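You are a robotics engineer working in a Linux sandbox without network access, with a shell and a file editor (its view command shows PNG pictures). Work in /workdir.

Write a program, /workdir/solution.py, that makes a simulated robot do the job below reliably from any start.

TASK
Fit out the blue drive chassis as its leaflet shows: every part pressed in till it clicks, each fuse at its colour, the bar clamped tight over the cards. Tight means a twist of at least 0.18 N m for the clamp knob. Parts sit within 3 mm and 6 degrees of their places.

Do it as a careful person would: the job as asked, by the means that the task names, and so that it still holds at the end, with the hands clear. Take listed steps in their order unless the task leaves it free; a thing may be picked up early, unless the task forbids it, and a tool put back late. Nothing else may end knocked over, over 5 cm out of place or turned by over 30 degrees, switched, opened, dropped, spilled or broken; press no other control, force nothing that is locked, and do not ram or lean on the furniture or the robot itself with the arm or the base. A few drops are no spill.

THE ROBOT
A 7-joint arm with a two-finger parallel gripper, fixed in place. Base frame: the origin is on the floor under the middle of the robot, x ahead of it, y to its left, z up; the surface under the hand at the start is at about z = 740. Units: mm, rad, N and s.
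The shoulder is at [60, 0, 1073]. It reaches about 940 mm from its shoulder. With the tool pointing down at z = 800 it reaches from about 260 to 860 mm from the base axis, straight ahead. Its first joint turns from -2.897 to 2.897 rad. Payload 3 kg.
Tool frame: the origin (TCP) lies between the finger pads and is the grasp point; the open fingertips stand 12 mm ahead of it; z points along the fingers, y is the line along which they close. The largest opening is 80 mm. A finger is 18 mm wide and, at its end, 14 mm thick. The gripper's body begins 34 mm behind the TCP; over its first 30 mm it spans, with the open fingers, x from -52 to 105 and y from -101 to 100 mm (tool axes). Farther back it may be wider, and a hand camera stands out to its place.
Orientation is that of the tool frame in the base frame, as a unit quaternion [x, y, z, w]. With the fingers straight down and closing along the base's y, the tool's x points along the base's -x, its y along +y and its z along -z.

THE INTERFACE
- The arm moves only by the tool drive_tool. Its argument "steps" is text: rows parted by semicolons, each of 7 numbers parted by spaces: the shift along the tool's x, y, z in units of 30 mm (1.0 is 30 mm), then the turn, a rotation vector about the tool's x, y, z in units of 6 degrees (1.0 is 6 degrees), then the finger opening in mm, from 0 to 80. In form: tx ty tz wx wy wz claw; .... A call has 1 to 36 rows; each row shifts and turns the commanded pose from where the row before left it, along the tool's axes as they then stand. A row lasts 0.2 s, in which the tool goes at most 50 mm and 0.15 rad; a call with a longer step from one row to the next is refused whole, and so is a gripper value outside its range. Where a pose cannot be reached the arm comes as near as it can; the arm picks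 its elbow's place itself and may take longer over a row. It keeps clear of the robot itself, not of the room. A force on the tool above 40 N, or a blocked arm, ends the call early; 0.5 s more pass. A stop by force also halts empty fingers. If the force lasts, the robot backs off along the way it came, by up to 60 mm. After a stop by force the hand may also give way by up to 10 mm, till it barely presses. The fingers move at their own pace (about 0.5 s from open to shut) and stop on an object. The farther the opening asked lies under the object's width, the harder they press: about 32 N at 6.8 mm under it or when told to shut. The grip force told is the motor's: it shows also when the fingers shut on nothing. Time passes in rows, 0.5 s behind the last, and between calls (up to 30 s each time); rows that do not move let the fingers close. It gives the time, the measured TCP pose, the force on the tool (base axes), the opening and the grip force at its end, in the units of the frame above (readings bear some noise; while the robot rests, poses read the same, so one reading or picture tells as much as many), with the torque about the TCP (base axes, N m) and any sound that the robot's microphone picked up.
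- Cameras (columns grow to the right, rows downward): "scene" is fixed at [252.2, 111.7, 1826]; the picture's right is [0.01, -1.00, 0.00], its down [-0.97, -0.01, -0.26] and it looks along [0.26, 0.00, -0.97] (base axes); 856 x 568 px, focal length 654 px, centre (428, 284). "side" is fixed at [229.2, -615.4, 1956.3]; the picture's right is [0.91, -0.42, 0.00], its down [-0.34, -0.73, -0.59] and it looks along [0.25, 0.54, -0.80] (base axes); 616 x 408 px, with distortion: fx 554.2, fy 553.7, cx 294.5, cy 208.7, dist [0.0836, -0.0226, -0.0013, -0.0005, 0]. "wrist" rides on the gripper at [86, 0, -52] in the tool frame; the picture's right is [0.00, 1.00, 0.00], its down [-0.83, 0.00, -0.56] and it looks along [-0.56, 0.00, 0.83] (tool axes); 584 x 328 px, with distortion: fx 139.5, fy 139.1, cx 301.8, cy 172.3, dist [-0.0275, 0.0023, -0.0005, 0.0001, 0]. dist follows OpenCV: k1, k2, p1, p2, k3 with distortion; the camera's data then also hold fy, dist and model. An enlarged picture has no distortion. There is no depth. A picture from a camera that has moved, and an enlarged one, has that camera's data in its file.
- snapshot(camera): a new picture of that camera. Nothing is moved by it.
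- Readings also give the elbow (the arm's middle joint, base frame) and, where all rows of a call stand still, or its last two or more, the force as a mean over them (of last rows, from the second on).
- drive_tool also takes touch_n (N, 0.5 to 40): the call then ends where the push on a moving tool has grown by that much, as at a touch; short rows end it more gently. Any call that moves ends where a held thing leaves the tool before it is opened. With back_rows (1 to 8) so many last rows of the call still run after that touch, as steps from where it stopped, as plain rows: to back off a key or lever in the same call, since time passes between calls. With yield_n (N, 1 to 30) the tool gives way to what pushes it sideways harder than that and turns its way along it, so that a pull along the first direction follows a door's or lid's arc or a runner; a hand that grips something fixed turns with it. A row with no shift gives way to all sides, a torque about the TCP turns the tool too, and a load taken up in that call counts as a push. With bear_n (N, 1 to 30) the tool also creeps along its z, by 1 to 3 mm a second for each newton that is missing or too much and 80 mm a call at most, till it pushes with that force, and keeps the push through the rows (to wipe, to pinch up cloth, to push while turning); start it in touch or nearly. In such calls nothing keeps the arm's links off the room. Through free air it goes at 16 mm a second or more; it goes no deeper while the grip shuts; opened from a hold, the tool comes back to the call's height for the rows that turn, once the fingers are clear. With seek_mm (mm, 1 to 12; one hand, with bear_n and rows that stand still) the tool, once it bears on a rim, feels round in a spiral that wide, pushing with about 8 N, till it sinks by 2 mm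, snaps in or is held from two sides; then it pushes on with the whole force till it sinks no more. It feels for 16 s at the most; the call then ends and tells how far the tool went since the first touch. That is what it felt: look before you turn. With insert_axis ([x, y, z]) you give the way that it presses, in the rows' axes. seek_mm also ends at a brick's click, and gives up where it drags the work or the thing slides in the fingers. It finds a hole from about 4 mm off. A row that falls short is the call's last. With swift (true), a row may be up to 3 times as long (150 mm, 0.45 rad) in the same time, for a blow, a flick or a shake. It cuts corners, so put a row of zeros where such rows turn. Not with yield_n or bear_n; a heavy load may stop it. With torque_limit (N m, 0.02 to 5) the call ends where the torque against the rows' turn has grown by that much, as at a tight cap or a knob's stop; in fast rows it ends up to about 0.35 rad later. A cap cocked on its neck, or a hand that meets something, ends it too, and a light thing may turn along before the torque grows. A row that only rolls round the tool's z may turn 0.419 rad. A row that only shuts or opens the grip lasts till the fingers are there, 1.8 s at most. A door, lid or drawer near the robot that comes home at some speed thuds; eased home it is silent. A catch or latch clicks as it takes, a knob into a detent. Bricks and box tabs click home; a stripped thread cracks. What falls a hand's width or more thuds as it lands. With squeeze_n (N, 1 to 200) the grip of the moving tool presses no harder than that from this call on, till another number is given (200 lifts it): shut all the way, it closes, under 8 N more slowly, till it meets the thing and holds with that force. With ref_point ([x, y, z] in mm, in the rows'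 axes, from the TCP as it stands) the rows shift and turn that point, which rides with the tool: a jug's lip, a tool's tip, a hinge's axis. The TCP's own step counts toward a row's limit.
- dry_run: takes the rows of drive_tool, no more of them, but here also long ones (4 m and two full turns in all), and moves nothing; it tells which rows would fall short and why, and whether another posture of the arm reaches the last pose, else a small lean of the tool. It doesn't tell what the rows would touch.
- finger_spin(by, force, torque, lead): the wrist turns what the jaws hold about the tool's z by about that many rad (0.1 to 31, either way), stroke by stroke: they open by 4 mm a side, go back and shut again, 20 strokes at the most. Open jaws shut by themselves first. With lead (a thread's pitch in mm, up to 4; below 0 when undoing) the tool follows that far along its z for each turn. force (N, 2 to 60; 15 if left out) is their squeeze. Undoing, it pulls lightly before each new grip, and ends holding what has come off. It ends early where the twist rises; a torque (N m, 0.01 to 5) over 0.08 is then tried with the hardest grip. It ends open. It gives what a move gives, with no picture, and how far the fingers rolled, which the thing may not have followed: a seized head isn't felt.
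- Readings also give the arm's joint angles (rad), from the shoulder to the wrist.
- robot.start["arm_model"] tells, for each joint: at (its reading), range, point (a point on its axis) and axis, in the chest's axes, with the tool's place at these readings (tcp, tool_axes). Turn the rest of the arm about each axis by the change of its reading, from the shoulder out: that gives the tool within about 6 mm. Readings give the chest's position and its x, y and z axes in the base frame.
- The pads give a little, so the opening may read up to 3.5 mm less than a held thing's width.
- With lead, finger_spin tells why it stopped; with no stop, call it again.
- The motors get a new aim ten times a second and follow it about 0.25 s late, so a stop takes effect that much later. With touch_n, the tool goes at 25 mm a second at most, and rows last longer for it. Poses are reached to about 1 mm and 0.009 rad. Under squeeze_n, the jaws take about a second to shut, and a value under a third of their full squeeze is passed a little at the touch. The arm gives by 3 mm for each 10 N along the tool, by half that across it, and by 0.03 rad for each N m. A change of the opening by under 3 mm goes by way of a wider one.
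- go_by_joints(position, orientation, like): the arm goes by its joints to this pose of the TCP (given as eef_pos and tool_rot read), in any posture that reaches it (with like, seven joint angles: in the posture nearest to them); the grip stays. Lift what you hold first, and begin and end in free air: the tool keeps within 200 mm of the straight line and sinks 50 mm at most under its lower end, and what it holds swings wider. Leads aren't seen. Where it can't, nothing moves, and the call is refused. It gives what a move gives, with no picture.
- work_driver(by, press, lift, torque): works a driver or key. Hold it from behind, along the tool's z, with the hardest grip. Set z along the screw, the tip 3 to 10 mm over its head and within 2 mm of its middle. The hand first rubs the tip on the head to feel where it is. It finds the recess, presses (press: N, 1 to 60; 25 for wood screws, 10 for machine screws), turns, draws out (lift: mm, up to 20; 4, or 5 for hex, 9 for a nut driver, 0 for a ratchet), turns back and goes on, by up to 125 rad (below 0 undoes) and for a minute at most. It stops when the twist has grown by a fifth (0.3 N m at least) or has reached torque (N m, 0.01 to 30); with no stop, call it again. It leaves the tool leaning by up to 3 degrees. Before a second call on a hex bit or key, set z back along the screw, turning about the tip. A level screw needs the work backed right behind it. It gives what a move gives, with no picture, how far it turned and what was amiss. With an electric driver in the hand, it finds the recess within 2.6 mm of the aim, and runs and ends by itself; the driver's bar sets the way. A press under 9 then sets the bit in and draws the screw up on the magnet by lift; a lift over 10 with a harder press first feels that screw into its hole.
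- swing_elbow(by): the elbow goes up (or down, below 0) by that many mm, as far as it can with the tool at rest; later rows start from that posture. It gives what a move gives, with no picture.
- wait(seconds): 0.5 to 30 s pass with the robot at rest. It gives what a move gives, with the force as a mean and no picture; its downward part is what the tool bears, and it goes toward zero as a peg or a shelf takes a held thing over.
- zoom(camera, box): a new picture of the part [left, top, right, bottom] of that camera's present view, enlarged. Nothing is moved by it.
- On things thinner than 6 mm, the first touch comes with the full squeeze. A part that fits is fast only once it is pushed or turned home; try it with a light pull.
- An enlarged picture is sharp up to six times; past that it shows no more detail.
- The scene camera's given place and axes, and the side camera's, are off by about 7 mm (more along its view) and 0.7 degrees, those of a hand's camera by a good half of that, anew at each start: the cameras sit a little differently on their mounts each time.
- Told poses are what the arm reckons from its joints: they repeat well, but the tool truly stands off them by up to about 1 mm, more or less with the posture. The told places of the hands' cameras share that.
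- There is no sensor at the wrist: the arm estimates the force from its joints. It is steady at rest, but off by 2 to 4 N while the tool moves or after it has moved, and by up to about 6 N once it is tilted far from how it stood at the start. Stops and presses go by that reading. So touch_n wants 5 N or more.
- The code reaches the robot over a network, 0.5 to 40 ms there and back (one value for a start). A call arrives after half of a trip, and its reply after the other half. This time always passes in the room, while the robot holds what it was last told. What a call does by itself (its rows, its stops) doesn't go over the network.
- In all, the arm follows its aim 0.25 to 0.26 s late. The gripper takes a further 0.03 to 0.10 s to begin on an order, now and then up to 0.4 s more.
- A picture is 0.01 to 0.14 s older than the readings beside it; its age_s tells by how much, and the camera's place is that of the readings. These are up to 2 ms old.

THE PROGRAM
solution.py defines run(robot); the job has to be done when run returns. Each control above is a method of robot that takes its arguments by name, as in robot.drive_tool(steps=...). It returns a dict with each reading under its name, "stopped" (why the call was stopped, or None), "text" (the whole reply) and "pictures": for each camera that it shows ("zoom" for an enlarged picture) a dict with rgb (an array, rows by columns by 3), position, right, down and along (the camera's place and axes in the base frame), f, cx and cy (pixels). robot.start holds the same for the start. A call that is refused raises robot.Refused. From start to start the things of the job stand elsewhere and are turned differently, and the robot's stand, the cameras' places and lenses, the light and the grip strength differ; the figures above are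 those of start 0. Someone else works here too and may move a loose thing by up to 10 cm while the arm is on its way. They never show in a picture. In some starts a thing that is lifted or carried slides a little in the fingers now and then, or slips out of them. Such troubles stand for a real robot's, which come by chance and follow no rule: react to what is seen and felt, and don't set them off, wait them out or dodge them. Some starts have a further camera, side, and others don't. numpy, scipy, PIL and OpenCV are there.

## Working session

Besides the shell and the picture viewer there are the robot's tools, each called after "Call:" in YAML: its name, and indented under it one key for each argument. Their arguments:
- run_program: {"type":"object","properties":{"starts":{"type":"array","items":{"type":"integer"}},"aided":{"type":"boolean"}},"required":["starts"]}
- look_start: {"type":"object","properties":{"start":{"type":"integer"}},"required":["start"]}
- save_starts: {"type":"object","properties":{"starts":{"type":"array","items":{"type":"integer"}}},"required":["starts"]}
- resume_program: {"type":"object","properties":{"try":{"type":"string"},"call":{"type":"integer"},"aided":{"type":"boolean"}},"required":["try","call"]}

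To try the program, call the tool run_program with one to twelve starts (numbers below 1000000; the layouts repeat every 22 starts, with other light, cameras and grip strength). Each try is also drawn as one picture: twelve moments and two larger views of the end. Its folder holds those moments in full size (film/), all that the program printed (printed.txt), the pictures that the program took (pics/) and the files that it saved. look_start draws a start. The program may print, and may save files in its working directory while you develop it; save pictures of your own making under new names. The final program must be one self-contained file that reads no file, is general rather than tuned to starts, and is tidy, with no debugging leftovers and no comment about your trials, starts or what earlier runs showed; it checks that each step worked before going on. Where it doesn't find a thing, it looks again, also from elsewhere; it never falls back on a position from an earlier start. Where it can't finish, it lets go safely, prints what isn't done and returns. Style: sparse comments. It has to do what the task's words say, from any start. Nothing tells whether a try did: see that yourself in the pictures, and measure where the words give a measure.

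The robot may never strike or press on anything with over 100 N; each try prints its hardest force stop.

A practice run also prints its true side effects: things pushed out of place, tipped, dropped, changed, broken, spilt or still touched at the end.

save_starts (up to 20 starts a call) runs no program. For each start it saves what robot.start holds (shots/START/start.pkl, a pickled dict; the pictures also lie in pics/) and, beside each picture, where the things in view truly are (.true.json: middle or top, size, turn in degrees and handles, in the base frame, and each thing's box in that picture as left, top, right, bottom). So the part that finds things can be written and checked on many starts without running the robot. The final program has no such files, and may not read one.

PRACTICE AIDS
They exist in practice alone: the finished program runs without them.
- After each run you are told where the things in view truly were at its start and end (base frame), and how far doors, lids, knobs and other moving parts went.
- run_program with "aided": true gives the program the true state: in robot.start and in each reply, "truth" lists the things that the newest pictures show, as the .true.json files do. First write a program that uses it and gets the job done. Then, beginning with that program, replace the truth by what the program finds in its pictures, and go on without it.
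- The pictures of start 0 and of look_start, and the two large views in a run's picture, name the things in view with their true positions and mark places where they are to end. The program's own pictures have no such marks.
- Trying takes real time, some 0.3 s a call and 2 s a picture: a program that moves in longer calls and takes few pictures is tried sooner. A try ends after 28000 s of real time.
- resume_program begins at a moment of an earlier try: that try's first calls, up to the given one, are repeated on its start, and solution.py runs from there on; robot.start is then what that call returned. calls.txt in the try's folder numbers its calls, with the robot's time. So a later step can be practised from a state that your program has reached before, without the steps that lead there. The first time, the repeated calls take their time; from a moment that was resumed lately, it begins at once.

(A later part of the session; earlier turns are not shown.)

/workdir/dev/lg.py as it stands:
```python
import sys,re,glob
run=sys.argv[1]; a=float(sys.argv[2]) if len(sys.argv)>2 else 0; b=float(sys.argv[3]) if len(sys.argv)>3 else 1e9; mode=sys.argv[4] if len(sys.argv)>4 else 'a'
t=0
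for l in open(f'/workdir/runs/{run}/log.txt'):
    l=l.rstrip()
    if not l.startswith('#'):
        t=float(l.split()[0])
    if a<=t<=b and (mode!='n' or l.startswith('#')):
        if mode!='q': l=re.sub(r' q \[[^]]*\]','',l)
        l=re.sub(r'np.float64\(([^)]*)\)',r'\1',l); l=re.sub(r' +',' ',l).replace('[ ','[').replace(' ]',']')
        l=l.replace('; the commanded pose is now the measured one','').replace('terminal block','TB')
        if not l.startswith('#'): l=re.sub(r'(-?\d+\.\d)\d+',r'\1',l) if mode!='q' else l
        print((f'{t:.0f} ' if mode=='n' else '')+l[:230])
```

View /workdir/pics/a.png

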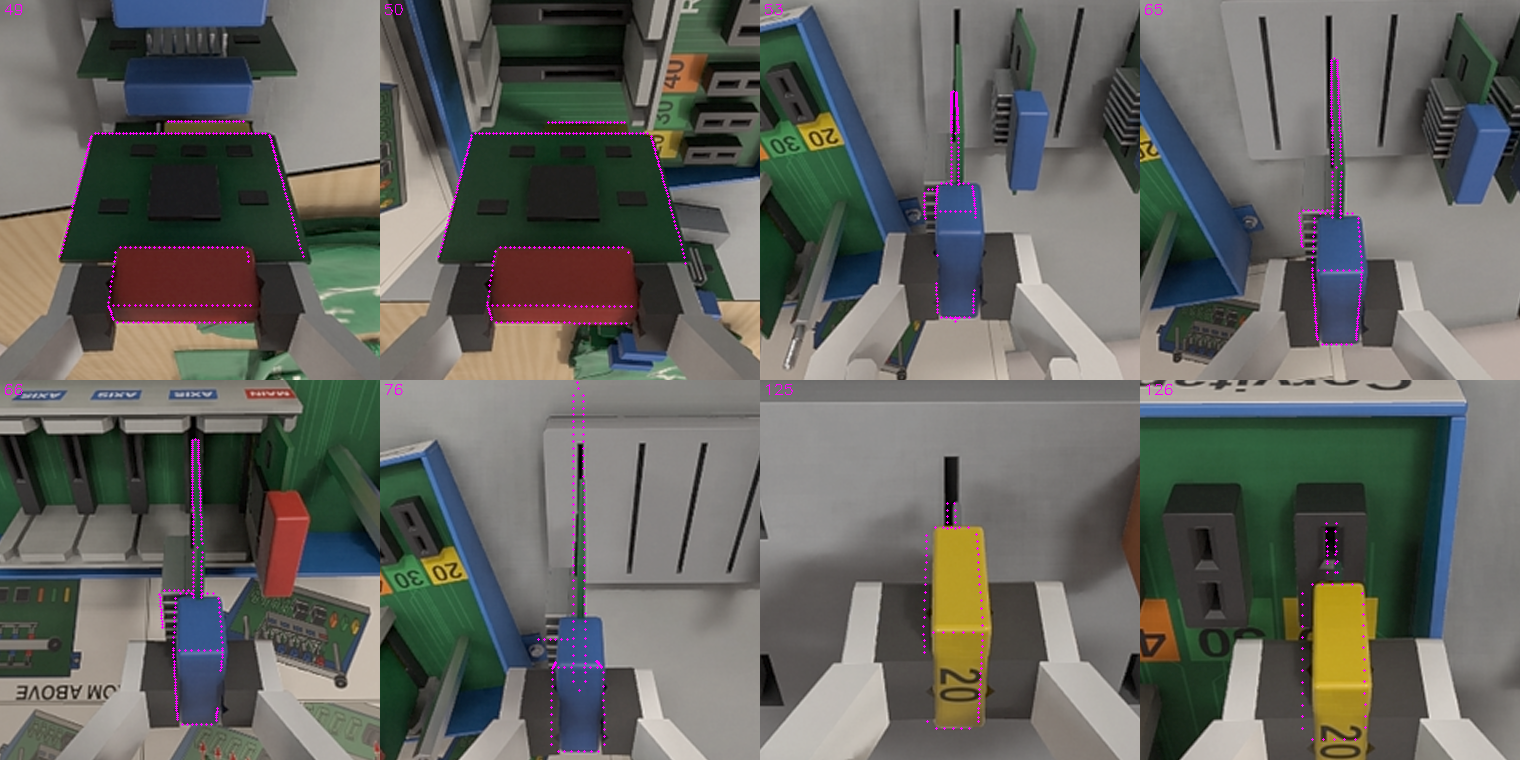

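```bash
cd /workdir; python3 dev/lg.py 015_start2 700 1512 n | cut -c1-130 | grep -v "chassis \[\|seated\|in hand\|sight" | awk 'NR<=22 || NR>=200' | head -30; echo; python3 dev/lg.py 015_start2 1440 1511 a | cut -c1-200
```

```text
703 # spots yellow [[-348, 308, 25], [-27, 125, 18], [-45, 125, 32], [-63, 125, 34], [-36, 110, 28]]
710 # examine [-348. 308. 24.88] [('yellow fuse', 0.05, 0.36)] [145, 147, 146]
719 # examine [-27. 125. 17.81] [('yellow fuse', -0.22, 0.18)] [148, 149, 150]
719 # examine [-45. 125. 32.48] [('yellow fuse', 0.87, 0.44)] [148, 150, 149]
719 # found yellow fuse [-56.35 125.61 42.66] up [0.01 -0.03 1.] yaw 0.02 merit 0.87
719 # plan yellow fuse [-56.35 125.61 42.66] cost 0.39 home True tilt 0.0 opening 21.45 [-0. 0. -1.75]
731 # deliver None None [-56.47 125.94 53.41] 1.87 45.45
739 # set down -0.01
748 # confirm yellow fuse [-56.16 125.98 42.] -0.15
748 # examine [-56.16 125.98 42.] [('yellow fuse', -0.16, 0.5)] [154, 156, 155]
760 # spots yellow [[-26, 126, 17], [22, 126, 27], [40, 126, 20]]
760 # examine [-26.16 125.98 17.36] [('yellow fuse', -0.24, 0.33)] [154, 156, 155]
764 # examine [21.84 125.98 27.26] [('yellow fuse', 0.74, 0.12)] [161, 156, 155]
764 # found yellow fuse [20.07 126.98 27.24] up [1. -0. -0.02] yaw 2.56 merit 0.74
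764 # plan yellow fuse [20.07 126.98 27.24] cost 55.16 home False tilt 15.0 opening 38.21 [15.08 2.17 -15.75]
780 # TROUBLE the fingers did not get hold of the yellow fuse
787 # confirm yellow fuse [20.07 126.98 27.24] 0.13
787 # examine [20.07 126.98 27.24] [('yellow fuse', 0.56, 0.13)] [163, 164, 165]
795 # examine [16.56 125.73 27.22] [('yellow fuse', 0.48, 0.11)] [163, 167, 165, 164, 166]
808 # spots yellow [[-25, 124, 19], [17, 127, 30]]
808 # examine [-24.93 123.98 19.2] [('yellow fuse', -0.21, 0.23)] [163, 164, 167]
808 # examine [17.07 126.98 30.05] [('yellow fuse', 0.8, 0.15)] [163, 167, 165]

1441.4 [-302.5 -209.7 160.1] tilt [0.2 0.0] yaw 59.8 err [0.1 0.5 -0.6] F [0.2, 0.5, 0.7] w 79.6 0.0
1442.5 [-302.5 -209.9 160.2] tilt [0.2 0.0] yaw 59.8 err [0.1 0.1 -0.3] F [-0.7, 0.3, 1.6] w 79.6 0.1 out of reach, approached as far as the arm can: row 1
1445.8 [-227.5 -158.8 160.3] tilt [0.1 0.0] yaw -29.9 err [-0.0 -0.6 -0.4] F [-1.5, 0.6, 0.9] w 79.6 0.0
# confirm TB [-239.05 -221.78 20.41] 0.6
# examine [-239.05 -221.78 20.41] [('TB', 1.14, 0.48)] [261, 262, 263]
# found TB [-238.13 -219.3 18.91] up [-0.01 -0.01 1.] yaw 90.01 merit 1.14
# plan TB [-238.13 -219.3 18.91] cost 0.18 home True tilt 0.78 opening 25.0 [-0. 0. 5.6]
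1450.1 [-227.6 -158.8 160.3] tilt [0.1 0.0] yaw -29.9 err [-0.1 -0.4 -0.2] F [-1.7, 0.7, 1.2] w 79.6 0.0 out of reach, approached as far as the arm can: row 1
1452.8 [-238.6 -219.1 57.7] tilt [-0.1 -0.8] yaw -90.1 err [-0.1 0.0 -0.1] F [0.4, 0.1, 0.9] w 24.8 0.1
# sight 264 TB [-0.07 0.57 -0. 0.41 0.15 0.16] 134 0.9
1453.6 [-239.6 -218.7 43.2] tilt [-0.4 -0.4] yaw -90.1 err [-0.7 0.5 -0.6] F [-2.7, 0.3, 0.9] w 24.8 0.1
1454.3 [-237.9 -219.0 44.3] tilt [-0.5 -0.5] yaw -90.0 err [0.5 0.5 0.1] F [-2.6, 0.1, 0.6] w 24.8 0.1
1455.0 [-238.9 -219.7 44.4] tilt [-0.4 -0.4] yaw -90.1 err [0.1 -0.0 0.5] F [-2.9, 0.8, 0.2] w 24.8 0.0
1455.9 [-239.2 -219.0 33.8] tilt [-0.4 -0.4] yaw -90.1 err [-0.2 0.6 -0.1] F [-2.6, 1.0, 0.4] w 24.8 0.1
1457.0 [-239.2 -219.0 33.8] tilt [-0.4 -0.4] yaw -90.0 err [-0.2 0.6 -0.1] F [-2.9, 1.2, 0.3] w 11.9 21.1
1458.5 [-239.2 -219.3 55.0] tilt [-0.4 -0.4] yaw -90.1 err [-0.2 0.3 -0.1] F [-1.4, 1.1, 1.6] w 11.9 20.5
# in hand 265 TB [-2.28 0.08 0.01 -0.03 0.87 0.04] merit 0.48 moved 2.21
# deliver -2.7 True [-56.5 -129. 42.] 0.0 0.79
1463.1 [-58.9 -129.6 64.3] tilt [0.0 -1.] yaw -0.3 err [0.0 -0.6 0.6] F [-0.3, 0.3, 1.2] w 11.9 20.9
# in hand 266 TB [-0.07 0.02 -0.05 -0.01 0.05 -0.] merit 0.47 moved 0.09
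# chassis [-0.75 -0.5 -0.09 -0.01 0.01 0.04] 0.78
1464.0 [-59.4 -130.1 58.6] tilt [0.2 -1.] yaw -0.4 err [0.2 -0.5 0.0] F [-0.6, 1.7, 1.3] w 11.9 21.2
1464.7 [-60.2 -129.0 58.8] tilt [0.0 -1.] yaw 0.2 err [-0.4 0.2 0.2] F [-0.6, 1.5, 0.9] w 11.9 20.5
1465.4 [-59.5 -130.2 58.7] tilt [0.2 -1.] yaw 0.2 err [0.0 -0.6 0.2] F [-0.8, 1.8, 0.7] w 11.9 20.8
1466.2 [-59.6 -130.2 58.6] tilt [0.0 -1.] yaw 0.2 err [0.0 -0.9 0.2] F [-0.8, 1.5, 0.5] w 11.9 21.2
1466.9 [-60.1 -129.2 58.6] tilt [0.0 -1.] yaw 0.2 err [-0.3 -0.2 0.2] F [-0.8, 0.9, 0.7] w 11.9 20.8
1467.6 [-60.1 -129.2 58.6] tilt [0.0 -1.] yaw 0.2 err [-0.5 0. 0.2] F [-1.0, 0.9, 0.7] w 11.9 21.4
1468.3 [-59.6 -130.0 58.4] tilt [0.0 -1.] yaw 0.2 err [-0.2 -0.5 0.0] F [-0.8, 0.9, 0.4] w 11.9 21.2
1469.0 [-59.7 -130.0 58.4] tilt [0.0 -1.] yaw 0.2 err [-0.2 -0.7 -0.0] F [-0.8, 0.7, 0.6] w 11.9 20.8
1469.7 [-59.3 -129.8 55.0] tilt [0.0 -1.] yaw 0.2 err [0.1 -0.5 0.7] F [-1.0, 1.1, 0.3] w 11.9 20.9
# pushed to 7.79 False
1470.6 [-59.4 -129.8 55.1] tilt [0.0 -1.] yaw 0.2 err [0.0 -0.5 0.8] F [-1.0, 1.4, 0.4] w 15.1 0.1
1471.7 [-59.2 -129.3 69.4] tilt [0.0 -1.] yaw 0.2 err [0.2 -0.0 0.5] F [-0.2, 1.1, 1.0] w 15.1 0.0
1472.5 [-60.1 -129.6 86.8] tilt [0.2 -1.] yaw 0.2 err [-0.5 -0.3 0.3] F [-1.6, 0.4, 1.1] w 15.1 0.0
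1474.0 [-56.3 -129.5 67.0] tilt [0.0 0.1] yaw -0.4 err [0.1 -0.5 0.5] F [-1.0, 1.8, 2.6] w 0.0 16.2
1474.7 [-56.3 -129.4 67.1] tilt [0.0 0.1] yaw -0.4 err [0.1 -0.6 0.7] F [-0.9, 1.8, 2.4] w 0.0 16.4
1476.0 [-56.1 -128.3 53.1] tilt [0.0 -0.0] yaw -0.4 err [0.3 0.5 3.7] F [-2.2, 1.8, 9.9] w 0.0 16.3 heard: snap
# pressed -0.75 True
1477.2 [-56.5 -128.3 69.3] tilt [0.0 0.0] yaw -0.4 err [-0.0 0.4 -0.0] F [-0.3, 1.0, -0.5] w 0.0 16.7
# seated 267 [-0.18 -0.16 -0.63 -0. -0.05 0.1] 92 0.85
# DONE TB 213.37
# plan bar [-167.67 -34.05 15.75] cost 0.6 home True tilt 0.53 opening 32 [-0. 0. 3.]
1481.5 [-167.5 -33.4 49.0] tilt [0.1 -0.5] yaw -73.6 err [0.2 0.6 -0.1] F [-0.8, -1.0, 0.6] w 32.0 0.1
# sight 268 bar [-0.09 0.41 0.03 0.03 0.11 -0.06] 152 0.89
1482.3 [-167.7 -35.0 35.5] tilt [0.1 -0.5] yaw -73.6 err [0.4 -0.7 0.2] F [-0.8, 0.3, 0.5] w 32.0 0.1
1483.0 [-168.1 -33.8 35.2] tilt [0.1 -0.5] yaw -73.6 err [0.2 0.0 0.1] F [-0.7, 0.3, 0.6] w 32.0 0.1
1484.1 [-168.5 -33.6 22.7] tilt [0.1 -0.5] yaw -73.6 err [-0.1 0.2 0.1] F [-0.2, 0.6, 1.3] w 32.0 0.1
1485.2 [-168.5 -33.6 22.7] tilt [0.1 -0.5] yaw -73.6 err [-0.1 0.2 0.1] F [-0.3, 0.6, 1.3] w 19.8 20.6
1487.1 [-167.8 -33.6 55.4] tilt [0.1 -0.5] yaw -73.6 err [0.5 0.2 -0.1] F [-1.3, 0.0, -0.6] w 19.8 20.9
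# in hand 269 bar [-0.01 0.28 -3.52 -0.03 0.23 0.08] merit 0.46 moved 4.05
# deliver -0.0 True [41.5 0. 108.4] 0.0 0.08
1491.9 [41.1 0.0 136.3] tilt [-0.1 -0.2] yaw -89.8 err [-0.0 -0.6 0.4] F [0.1, 1.0, -0.1] w 19.8 21.3
# in hand 270 bar [0. 0.07 -0.23 -0.01 0.51 -0.08] merit 0.45 moved 1.34
# chassis [-0.15 -0.19 -0.28 -0. 0.02 0.] 0.63
1492.9 [41.4 0.0 131.1] tilt [-0.1 -0.2] yaw -89.8 err [0.4 -0.4 0.7] F [-0.5, 0.9, 0.7] w 19.8 21.0
1493.6 [41.1 0.9 130.5] tilt [-0.6 -0.0] yaw -90.3 err [0.3 0.1 0.6] F [-1.2, 1.0, 0.8] w 19.8 20.9
1494.3 [41.1 1.0 130.4] tilt [-0.6 -0.0] yaw -90.3 err [0.4 0.5 0.6] F [-1.1, 1.3, 0.9] w 19.8 21.2
1495.0 [40.5 0.1 130.] tilt [-0.6 -0.0] yaw -89.8 err [-0.1 -0.0 0.2] F [-0.3, 0.4, -0.4] w 19.8 20.8
1495.7 [40.5 0.1 130.] tilt [-0.6 -0.0] yaw -89.8 err [-0.3 -0.2 0.0] F [-0.4, 0.5, -0.6] w 19.8 21.3
1496.5 [41.6 0.3 130.5] tilt [-0.2 0.2] yaw -89.8 err [0.4 -0.2 0.3] F [-0.9, 0.6, -1.0] w 19.8 20.5
1497.2 [41.4 0.7 130.2] tilt [-0.7 -0.0] yaw -90.3 err [0.5 0.0 0.1] F [-1.4, 0.8, -1.2] w 19.8 20.8
1497.9 [41.4 0.5 130.2] tilt [-0.7 -0.0] yaw -90.3 err [0.8 -0.0 0.0] F [-1.3, 0.9, -1.8] w 19.8 21.2
1499.4 [41.1 0.8 110.3] tilt [-0.1 0.2] yaw -90.0 err [0.4 0.2 3.1] F [-1.0, -0.4, 2.4] w 19.8 21.4
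# pushed to 3.14 False
1500.7 [41.1 0.8 110.3] tilt [-0.1 0.2] yaw -90.0 err [0.4 0.2 3.1] F [-0.6, -0.3, -1.4] w 23.8 0.1
1502.0 [40.7 0.6 129.7] tilt [-0.6 0.2] yaw -90.0 err [0.0 0.0 0.6] F [-0.1, -0.1, -0.7] w 23.8 0.1
# seated 271 [0.03 -0.57 -1.06 -0.01 -0.09 -0.04] 145 0.71
# DONE bar 216.29
# plan knob [-271.18 177.38 11.87] cost 0.01 home True tilt 0.08 opening 39.6 [4. 0. -1.]
1506.3 [40.9 0.5 129.7] tilt [-0.6 0.2] yaw -90.0 err [0.2 -0.0 0.6] F [-0.8, 0.5, 0.1] w 23.8 0.1 out of reach, approached as far as the arm can: row 1
# TROUBLE no free way to a place
# plan knob [-271.18 177.38 11.87] cost 0.02 home True tilt 0.08 opening 39.6 [3.24 2.35 -1.]
1510.3 [40.9 0.5 129.7] tilt [-0.6 0.2] yaw -90.0 err [0.2 -0.0 0.6] F [-0.5, 0.4, 0.3] w 23.8 0.0 out of reach, approached as far as the arm can: row 1
# TROUBLE no free way to a place
# plan knob [-271.18 177.38 11.87] cost 0.75 home True tilt 0.08 opening 39.6 [-4. 0. 1.]
```

```bash
cd /workdir; python3 dev/lg.py 015_start6 440 730 n | cut -c1-130 | grep -v "chassis \[\|seated"; python3 dev/lg.py 015_start6 1180 1520 a | grep -n "" | sed -n '1,400p' | grep -A200 "plan bar" | cut -d: -f2- | cut -c1-215 | awk '/^#/ || /stopp|heard|rolled|fingers/' | head -60
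```

```text
444 # in hand 88 green fuse [-0.1 -0.07 -0.18 0.02 -0.31 -0.04] merit 0.6 moved 0.32
444 # deliver 14.46 False [-16.53 -291.15 39.08] 13.05 41.47
448 # in hand 89 green fuse [-1.14 -0.15 0.06 0.09 4.42 -0.14] merit 0.68 moved 1.37
455 # set down 2.27
466 # confirm green fuse [-14.04 -294.64 28.8] 0.13
466 # examine [-14.04 -294.64 28.8] [('green fuse', 0.82, 0.34)] [90, 92, 91]
466 # found green fuse [-16.4 -292.3 27.69] up [-0.1 0.32 0.94] yaw 177.42 merit 0.82
466 # plan green fuse [-16.4 -292.3 27.69] cost 4.17 home True tilt 5.0 opening 27.61 [0.61 0. -3.78]
471 # sight 93 green fuse [0.14 0.08 -0.14 -0.18 -0.1 0.97] 103 0.88
477 # in hand 94 green fuse [-3.73 -0.2 6.31 0.14 45.2 -0.15] merit 0.37 moved 20.46
477 # deliver 37.44 False [-254.62 9.31 14.4] 90.0 39.73
483 # in hand 95 green fuse [0.16 -0.14 -0.04 0.08 0.37 -0.13] merit 0.59 moved 0.45
490 # set down 9.75
499 # confirm green fuse [-260.01 0.65 17.08] -0.68
499 # examine [-260.01 0.65 17.08] [('green fuse', 0.74, 0.16)] [96, 97, 98]
499 # found green fuse [-250.05 15.45 14.05] up [1. 0. 0.] yaw 159.02 merit 0.74
499 # plan green fuse [-250.05 15.45 14.05] cost 23.91 home True tilt 54.98 opening 20.9 [15.07 0. -6.66]
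505 # sight 99 green fuse [0. -0.52 0.13 0.07 -0.02 -0.01] 56 0.94
509 # in hand 100 green fuse [-2.42 -0.03 0.6 0.03 -0.56 -0.03] merit 0.32 moved 2.81
509 # deliver 12.87 True [-56.5 98. 45.4] 0.0 34.67
509 # TROUBLE no free way to a place
509 # deliver 38.65 False [-254.62 9.31 14.4] 90.0 55.33
513 # in hand 101 green fuse [-0.15 -0.03 0.19 0.03 -0.18 -0.03] merit 0.35 moved 0.31
518 # set down -0.33
528 # confirm green fuse [-259.9 -0.12 13.55] 0.8
528 # found green fuse [-260.2 0.47 13.9] up [1. 0.01 0.01] yaw -160.2 merit 0.8
528 # plan green fuse [-260.2 0.47 13.9] cost 17.35 home True tilt 54.66 opening 20.9 [10.16 0. -3.21]
535 # sight 105 green fuse [0.01 -0.6 0.3 0.01 -0.05 -0.1] 56 0.95
540 # in hand 106 green fuse [-0.18 -0.24 -1.77 0.19 13.66 -0.17] merit 0.41 moved 8.72
540 # deliver 37.54 False [-254.62 9.31 14.4] 90.0 41.33
543 # in hand 107 green fuse [-1.72 -0.21 3.05 0.07 -1.52 -0.19] merit 0.66 moved 4.24
543 # deliver 37.65 False [-254.62 9.31 14.4] 90.0 42.86
544 # in hand 108 green fuse [-2.2 -0.02 2.3 0.04 0.31 -0.02] merit 0.7 moved 3.2
544 # deliver 37.55 False [-250.69 -5.37 14.4] 90.0 42.55
550 # in hand 109 green fuse [-0. -0. -0.12 0.02 -0.1 -0.01] merit 0.63 moved 0.17
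552 # set down 0.08
561 # confirm green fuse [-259.86 0.05 13.68] 0.12
561 # examine [-259.86 0.05 13.68] [('green fuse', 0.81, 0.2)] [110, 112, 111]
561 # found green fuse [-254.88 -2.9 14.1] up [1. -0.01 0.] yaw -126.36 merit 0.81
561 # plan green fuse [-254.88 -2.9 14.1] cost 18.11 home False tilt 49.93 opening 20.9 [15.13 0. -5.17]
568 # sight 113 green fuse [-0. 0.45 -0.23 -0.13 0.02 0.11] 56 0.93
573 # in hand 114 green fuse [-7.58 0.02 14.39 -0.01 -44.69 -0.02] merit 0.29 moved 32.91
573 # deliver -0.93 True [-56.5 98. 45.4] 0.0 4.75
578 # in hand 115 green fuse [-0.14 -0.04 -0.04 0.07 0.15 -0.04] merit 0.44 moved 0.14
582 # pushed to 1.0 False
590 # sought to -6.1 False
596 # pressed -4.84 False
599 # pressed -7.71 False
605 # pressed -10.78 False
612 # confirm green fuse [-67.44 97.35 28.7] 0.06
612 # examine [-67.44 97.35 28.7] [('green fuse', 0.83, 0.31)] [116, 117, 118]
612 # found green fuse [-82.75 96.69 35.32] up [0.69 -0.01 0.72] yaw -179.5 merit 0.83
612 # plan green fuse [-82.75 96.69 35.32] cost 4.91 home True tilt 28.77 opening 19.9 [8.5 0. -9.92]
619 # sight 119 green fuse [0.45 -0.07 -0.06 -0.03 0.01 -0.1] 87 0.88
624 # in hand 120 green fuse [-0.18 -0.02 -0.18 0.03 -0.34 -0.01] merit 0.43 moved 0.42
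624 # deliver 1.76 True [-56.5 98. 45.4] 0.0 14.52
627 # in hand 121 green fuse [0.34 -0.03 -0.44 0.02 0.7 -0.01] merit 0.45 moved 0.8
632 # pushed to 1.54 False
638 # sought to 2.14 False
639 # deliver 1.97 True [-56.5 98. 45.4] 0.0 15.23
641 # in hand 122 green fuse [0.36 -0.01 -0.18 0.02 0.03 -0.02] merit 0.49 moved 0.42
650 # pushed to 1.47 False
656 # sought to 2.39 False
657 # deliver 1.98 True [-56.5 98. 45.4] 0.0 15.26
659 # in hand 123 green fuse [0.19 0.01 -0.11 -0.01 0.07 0.01] merit 0.49 moved 0.24
665 # pushed to 7.51 False
670 # sought to 2.0 False
671 # deliver 2.0 True [-56.5 98. 45.4] 0.0 15.33
673 # in hand 124 green fuse [-0.21 -0.04 0.09 0.05 -0.01 -0.04] merit 0.51 moved 0.24
679 # pushed to 8.14 False
684 # sought to 1.78 False
691 # pressed -0.25 True
692 # DONE green fuse 103.89
692 # plan orange fuse [-86.75 -225.59 27.64] cost 0.05 home True tilt 4.07 opening 20.9 [0.61 0. -3.78]
701 # sight 126 orange fuse [-2.76 -4.56 0.03 0.23 0.04 0.02] 77 0.25
701 # TROUBLE the orange fuse is no longer where it was
710 # confirm orange fuse [-86.75 -225.59 27.64] -0.43
710 # examine [-86.75 -225.59 27.64] [('orange fuse', -0.31, 0.2)] [127, 128, 129]
720 # spots orange [[-72, -253, 27], [-57, -244, 22], [-57, -262, 23], [-87, -244, 27]]
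720 # examine [-71.75 -252.59 26.52] [('orange fuse', 0.78, 0.17)] [127, 128, 129]
720 # found orange fuse [-70.66 -251.21 21.81] up [-0.01 -1. -0.02] yaw -175.84 merit 0.78
720 # plan orange fuse [-70.66 -251.21 21.81] cost 21.77 home False tilt 31.19 opening 40.8 [-0. -11.39 -6.48]
726 # sight 134 orange fuse [-0.23 -0.18 -1.34 0.61 0.2 -0.2] 96 0.95
```

```bash
cd /workdir; python3 dev/lg.py 015_start6 730 1700 n | grep -n "plan bar" ; python3 dev/lg.py 015_start6 1150 1700 a | grep -A400 "plan bar" | cut -c1-260 | awk '/^#/ || /stopp|heard|rolled|fingers/' | grep -v "examine\|spots" | head -50; python3 dev/lg.py 015_start10 160 1300 n | grep -i "fuse\|knob\|bar\|TROUB\|pressed\|sought\|set down" | cut -c1-140 | head -70
```

```text
87:1015 # plan bar [-137.36 11.69 15.78] cost 1.58 home True tilt 1.19 opening 32 [-0. 0. 3.]
187 # sought to -1.95 True
229 # sought to -1.47 True
254 # sought to -0.64 True
313 # sought to -0.71 True
315 # plan yellow fuse [-110.57 -265.19 27.99] cost 0.19 home True tilt 0.84 opening 20.9 [-0. 0. -2.75]
324 # sight 66 yellow fuse [-0.55 0.28 0.02 -0.06 0.11 0.09] 77 0.89
329 # in hand 67 yellow fuse [-8.05 0. 14.04 -0.03 -30.11 0.] merit 0.3 moved 28.46
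338 # in hand 68 yellow fuse [0.44 0.01 -1.44 -0.03 1.13 -0.] merit 0.4 moved 1.79
340 # set down -0.08
348 # confirm yellow fuse [-37.58 -324.13 27.17] -0.09
348 # examine [-37.58 -324.13 27.17] [('yellow fuse', 0.31, 0.16)] [69, 70, 71]
361 # examine [-42.36 -317.12 29.98] [('yellow fuse', 0.69, 0.43)] [69, 70, 71, 72, 73]
361 # found yellow fuse [-42.35 -317.84 31.03] up [0.47 0.44 0.77] yaw 159.73 merit 0.69
361 # plan yellow fuse [-42.35 -317.84 31.03] cost 8.39 home True tilt 0.0 opening 32.63 [-0. 0. -2.75]
367 # sight 74 yellow fuse [0.33 0.2 -0.38 -0.52 0.14 -1.16] 107 0.84
373 # in hand 75 yellow fuse [-4.22 -0.14 2.1 0.07 -15.17 -0.05] merit 0.4 moved 12.94
381 # in hand 76 yellow fuse [1.52 0.04 1.36 0.01 -6.75 0.01] merit 0.52 moved 2.79
398 # pressed 0.59 True
399 # DONE yellow fuse 72.5
399 # plan green fuse [-111.74 -311.17 27.74] cost 0.36 home True tilt 4.79 opening 20.9 [-0.61 0. -3.78]
408 # sight 78 green fuse [0.47 -0.73 0.02 -0.31 -0.09 -0.08] 75 0.93
413 # in hand 79 green fuse [-3.55 -0.07 6.88 0.06 -28.81 -0.03] merit 0.29 moved 20.36
418 # in hand 80 green fuse [0.33 -0. -0.25 -0.01 0.54 -0.] merit 0.41 moved 0.7
438 # pressed -1.21 False
442 # pressed -1.23 False
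447 # pressed -0.93 False
454 # confirm green fuse [-55.29 98.78 33.02] -0.03
454 # examine [-55.29 98.78 33.02] [('green fuse', 0.13, 0.12)] [81, 82, 83]
467 # examine [-82.29 113.78 23.66] [('green fuse', -0.02, 0.06), ('TB', -0.13, 0.29)] [81, 82, 83]
467 # examine [-82.29 131.78 20.5] [('green fuse', -0.1, 0.19), ('TB', -0.09, 0.35)] [81, 82, 83]
473 # examine [-82.29 56.78 23.88] [('green fuse', 0.2, 0.11), ('TB', 0.2, 0.32)] [81, 82, 88]
483 # examine [-86.86 66.47 25.19] [('green fuse', -0.12, 0.01), ('TB', 0.01, 0.03)] [83, 89, 82, 88, 90]
483 # examine [-82.29 86.78 23.82] [('green fuse', -0.09, 0.15), ('TB', -0.15, 0.35)] [81, 83, 82]
483 # examine [-82.29 14.78 23.77] [('green fuse', -0.02, 0.08), ('TB', 0.06, 0.04)] [88, 82, 90]
483 # examine [-82.29 32.78 22.86] [('green fuse', -0.03, 0.17), ('TB', 0.17, 0.2)] [81, 88, 82]
526 # examine [-171. -265. 30.51] [('green fuse', 0.28, 0.29), ('TB', 1.18, 0.8)] [102, 103, 104]
536 # examine [-138. -433. 13.86] [('green fuse', 0.41, 0.4), ('TB', 0.44, 0.14)] [105, 107, 106]
544 # examine [-137.95 -446.16 15.27] [('green fuse', 0.24, 0.29), ('TB', 0.29, 0.13)] [105, 106, 108, 109, 107]
555 # examine [132. -142. 31.67] [('green fuse', 0.02, 0.14), ('TB', -0.14, 0.08)] [110, 112, 111]
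555 # examine [123. -157. 30.46] [('green fuse', -0.13, 0.0), ('TB', -0.29, 0.02)] [110, 111, 112]
582 # examine [-174. -268. 32.7] [('green fuse', 0.4, 0.43), ('TB', 1.17, 0.74)] [102, 103, 104]
582 # examine [-138. -439. 10.81] [('green fuse', 0.42, 0.41), ('TB', 0.43, 0.18)] [105, 106, 107]
582 # examine [-137.8 -446.15 15.35] [('green fuse', 0.25, 0.32), ('TB', 0.29, 0.13)] [105, 106, 108, 109, 107]
582 # examine [-141. -457. 12.48] [('green fuse', 0.31, 0.36), ('TB', 0.28, 0.04)] [105, 106, 108]
582 # examine [-141.09 -445.28 19.87] [('green fuse', 0.39, 0.1), ('TB', 0.28, 0.1)] [105, 106, 108, 109, 107]
582 # TROUBLE no green fuse was found where it can be taken
582 # DONE green fuse 114.45
582 # plan orange fuse [-174.31 -216.6 5.35] cost 21.48 home False tilt 25.0 opening 40.27 [0. 9.97 -6.1]
597 # sight 124 orange fuse [-0.08 -0.16 0.18 -0.16 1.41 0.41] 100 0.76
602 # in hand 125 orange fuse [-1.43 -0.01 0.85 -0.04 0.1 0.03] merit 0.72 moved 1.66
609 # in hand 126 orange fuse [0.04 -0.01 0.25 -0.01 -0.34 0.01] merit 0.76 moved 0.31
611 # set down -0.44
620 # confirm orange fuse [-36.5 -284.31 27.43] 0.28
620 # examine [-36.5 -284.31 27.43] [('orange fuse', 0.94, 0.6)] [127, 129, 128]
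620 # found orange fuse [-35.4 -282.61 27.5] up [0.09 0.33 0.94] yaw 176.9 merit 0.94
620 # plan orange fuse [-35.4 -282.61 27.5] cost 4.2 home True tilt 5.0 opening 27.68 [0.61 0. -3.78]
626 # sight 130 orange fuse [-0.33 -0.32 0.06 -0.01 0.04 0.21] 108 0.92
631 # in hand 131 orange fuse [-2.8 -0.22 2.89 0.15 -0.47 -0.11] merit 0.44 moved 4.26
635 # in hand 132 orange fuse [-0.18 -0.09 -0.44 0.06 6.94 -0.06] merit 0.54 moved 3.85
637 # in hand 133 orange fuse [0.37 -0.05 -0.18 0.04 0.14 -0.02] merit 0.6 moved 0.49
650 # sought to -3.2 True
653 # DONE orange fuse 120.28
679 # sought to -0.77 True
710 # sought to -1.25 True
745 # pressed -0.63 True
772 # pressed -0.58 True
795 # pressed -0.73 True
819 # pressed -0.38 True
820 # plan bar [-158.77 11.1 16.] cost 0.94 home True tilt 2.21 opening 32.0 [-0. 0. 4.]
826 # sight 159 bar [0.21 0.33 -0.02 0. 0.03 -0.1] 150 0.87
```

```bash
cd /workdir; python3 dev/lg.py 015_start10 826 1300 a | cut -c1-330 | awk '/^#/ || /stopp|heard|rolled|fingers/' | grep -v "examine\|spots" | head -40; echo ======; python3 dev/lg.py 015_start6 1015 1700 a | cut -c1-330 | awk '/^#/ || /stopp|heard|rolled|fingers/' | grep -v "examine\|spots" | head -40; grep -A1 "finger_spin" runs/015_start6/calls.txt | cut -c1-200 | head -20
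```

```text
# sight 159 bar [0.21 0.33 -0.02 0. 0.03 -0.1] 150 0.87
# in hand 160 bar [-7.98 -0.23 3.55 0.02 -0.92 0.13] merit 0.4 moved 9.91
# deliver 0.01 True [41.5 0. 108.4] 0.0 1.0
# in hand 161 bar [2.62 -0. -0.62 -0.01 -0.09 0.15] merit 0.55 moved 2.79
# chassis [0.08 -0.04 0.03 0.01 -0.02 0.03] 0.63
847.5 [42.7 5.8 132.5] tilt [0.8 0.1] yaw -89.4 err [1.3 0.1 17.1] F [1.6, 2.0, 0.1] w 19.5 27.6 stopped in row 4: the force on the tool changed by as much as was asked; the commanded pose now lies on the row's line, as far along 
848.7 [42.3 5.4 132.4] tilt [0.8 0.1] yaw -89.5 err [0.9 -0.2 17.0] F [0.6, 1.5, 0.2] w 19.5 27.9 stopped in row 3: the force on the tool changed by as much as was asked; the commanded pose now lies on the row's line, as far along
850.0 [42.5 5.7 132.4] tilt [0.8 -0.1] yaw -89.4 err [1.1 0.0 17.0] F [-0.4, 1.3, 0.9] w 19.5 27.9 stopped in row 4: the force on the tool changed by as much as was asked; the commanded pose now lies on the row's line, as far alon
# pushed to 17.02 False
855.6 [41.4 3.0 111.2] tilt [1.6 -0.1] yaw -89.5 err [0.0 -2.6 -21.2] F [0.6, 0.4, -1.6] w 19.5 28.3 the tool went since the first touch: [-0.9, -2.5, -21.1] stopped in row 2: it sank and bears again, or is held from two sides
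# sought to -4.25 False
# seated 162 [0.04 -0.04 0.32 0. -0.26 0.42] 140 0.79
# DONE bar 144.17
# plan knob [-22.69 261.59 10.86] cost 0.0 home True tilt 0.16 opening 39.6 [-0. -0. -4.]
# sight 163 knob [-0.12 1.15 0.05 -0.07 -0.03 -0.14] 82 0.92
# in hand 164 knob [-1.54 -0.66 0.21 0.22 0.2 -0.] merit 0.71 moved 1.71
# deliver 2.78 True [41.5 112.2 125.3] 0.0 0.32
# in hand 165 knob [0.44 -0.24 -0.21 -0.25 -0.28 -0.] merit 0.7 moved 0.61
# chassis [0.05 0.33 0.09 -0.02 -0.02 0.] 0.62
# pushed to 5.58 False
944.2 [41.5 113.6 123.5] tilt [0.1 0.3] yaw -82.7 err [-2.6 -0.7 0.9] F [1.2, 1.3, -0.6] w 41.6 0.2 fingers rolled: 15.8 strokes: 6
1004.0 [41.6 113.3 121.6] tilt [0.6 0.0] yaw -83.1 err [0.1 -0.3 -1.9] F [0.2, -0.2, -0.1] w 41.6 0.0 fingers rolled: 15.7 strokes: 6
1046.8 [41.3 113.4 120.7] tilt [0.9 -0.0] yaw 74.9 err [-0.3 0.1 -0.9] F [0.6, 0.5, -2.6] w 41.9 0.1 fingers rolled: 6.3 strokes: 5 stopped: the twist at the wrist rose to the torque asked for
# seated 166 [-0.07 -0.02 -0.1 0.01 -0.06 0.06] 82 0.88
# DONE knob 146.93
# plan knob [78.54 219.48 11.14] cost 15.88 home False tilt 34.93 opening 39.6 [-5.97 4.33 1.04]
# sight 167 knob [-0.23 0.27 -0.07 -0.14 -0.2 0.18] 72 0.91
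# in hand 168 knob [-1.94 -0.47 0.04 0.32 -0.25 0.23] merit 0.58 moved 2.15
# deliver 10.03 False [-240. -160. 17.] 0.0 35.34
# in hand 169 knob [0.77 -0.31 -0.55 0.15 -0.25 0.1] merit 0.71 moved 1.04
# set down 0.74
# confirm knob [-239.95 -159.86 10.97] 0.87
# found knob [-241.08 -159.67 10.88] up [0. -0. 1.] yaw -149.51 merit 0.87
# plan knob [-241.08 -159.67 10.88] cost 0.01 home True tilt 0.12 opening 39.6 [0. -0. -4.]
# sight 173 knob [0.77 -0.16 0.01 -0.05 0.06 0.05] 82 0.96
# in hand 174 knob [0.17 -0.83 -0.63 -0.18 0.19 -0.] merit 0.77 moved 1.1
# deliver 1.98 True [41.5 -112.2 125.3] 0.0 0.45
# in hand 175 knob [-0.01 -0.08 -0.64 0.5 2.8 -0.02] merit 0.68 moved 1.42
# chassis [0.07 0.25 -0.01 0. 0. 0.] 0.71
# pushed to 6.35 False
======
# seated 173 [-0.13 0.25 0.16 -0. -0.07 -0.06] 98 0.78
# DONE TB 134.09
# plan bar [-137.36 11.69 15.78] cost 1.58 home True tilt 1.19 opening 32 [-0. 0. 3.]
# sight 174 bar [0.39 -0.05 0.06 -0.01 -0.27 0.1] 150 0.87
# in hand 175 bar [-0.02 -0.21 0.07 0.02 0.41 0.06] merit 0.48 moved 1.04
# deliver -0.0 True [41.5 0. 108.4] 0.0 0.18
# in hand 176 bar [0.05 -0.1 0.15 0.01 -1.2 0.11] merit 0.41 moved 2.76
# chassis [-0.17 0.05 -0.31 0.04 -0.05 0.03] 0.6
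# pushed to 1.01 False
# seated 177 [0.02 0.55 0.85 0.02 -0.3 0.2] 141 0.7
# DONE bar 135.68
# plan knob [-200.41 89.3 10.59] cost 0.0 home True tilt 0.1 opening 39.6 [0. -0. -1.]
# sight 178 knob [0.07 1.7 -0.02 -0.08 -0.18 -0.27] 82 0.94
# in hand 179 knob [1.53 -0.46 -0.59 -0.08 1.01 0.02] merit 0.63 moved 2.0
# deliver 0.01 True [41.5 112.2 125.3] 0.0 0.96
# in hand 180 knob [-0.02 -0.03 0.04 0.12 0.04 -0.01] merit 0.63 moved 0.09
# chassis [0.15 0.33 0.07 0. 0. -0.] 0.59
# pushed to 6.57 False
1126.0 [41.7 112.5 123.5] tilt [-0.4 -0.2] yaw -101.3 err [-3.7 -2.9 -1.8] F [0.3, -0.5, -0.3] w 41.6 0.1 stops so far: 2, the hardest at 46 N fingers rolled: 17.4 strokes: 7
1187.7 [42.1 112.1 120.1] tilt [-0.5 -0.0] yaw -103.2 err [0.4 -0.4 -3.4] F [-0.9, 0.8, -2.0] w 41.6 0.1 stops so far: 2, the hardest at 46 N fingers rolled: 15.7 strokes: 6
1241.5 [41.6 112.2 120.2] tilt [0. 0.0] yaw 22.7 err [-0.5 0.1 0.1] F [-0.2, -0.9, -0.4] w 41.4 0.3 stops so far: 2, the hardest at 46 N fingers rolled: 4.9 strokes: 7 stopped: the twist at the wrist rose to the torque asked for
# seated 181 [-0.03 -0.04 -0.06 -0.02 0.02 0.02] 82 0.76
# DONE knob 138.42
# plan knob [107.47 291.05 11.42] cost 28.68 home False tilt 14.79 opening 39.6 [0.61 -0.45 6.63]
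# sight 182 knob [-0.58 0.43 0.1 -0.08 0.05 -0.05] 82 0.94
# in hand 183 knob [0.72 -0.48 0.82 0.11 -0.65 0.02] merit 0.65 moved 1.22
# deliver 9.22 False [-240. 20. 17.] 0.0 15.67
# in hand 184 knob [0.39 -0.09 -0.35 -0.03 0.24 -0.01] merit 0.64 moved 0.62
# set down -0.05
# confirm knob [-240.07 20.43 10.15] 0.85
# found knob [-241.01 20.25 10.06] up [-0. 0. 1.] yaw -149.77 merit 0.85
# plan knob [-241.01 20.25 10.06] cost 0.01 home True tilt 0.15 opening 39.6 [0. -0. -3.]
# sight 188 knob [0.53 -1.99 0.21 -0.23 -0.07 0.03] 82 0.92
# in hand 189 knob [1.52 -0.5 -0.99 -0.54 0.7 0.01] merit 0.65 moved 2.07
# deliver 0.01 True [41.5 -112.2 125.3] 0.0 0.87
# in hand 190 knob [-0.06 -0.1 -0.22 -0.34 -0.42 0.01] merit 0.76 moved 0.37
# chassis [-0.13 -0.19 -0.02 0.01 0. -0.] 0.55
# pushed to 7.03 False
1362.3 [41.6 -111.2 121.5] tilt [-0.7 0.4] yaw -131.4 err [1.0 0.9 -0.1] F [0.3, 0.2, -1.7] w 41.6 0.0 stops so far: 2, the hardest at 46 N fingers rolled: 17.9 strokes: 7
1422.9 [41.7 -111.7 120.3] tilt [-0.3 0.1] yaw -122.5 err [0.1 -0.5 -1.2] F [-0.8, -0.5, -1.7] w 41.4 0.1 stops so far: 2, the hardest at 46 N fingers rolled: 12.3 strokes: 7
742 1126.0 s finger_spin
743 1187.7 s finger_spin
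744 1241.5 s finger_spin
745 1242.7 s drive_tool
--
786 1362.3 s finger_spin
787 1422.9 s finger_spin
788 1482.0 s finger_spin
789 1483.1 s drive_tool
```

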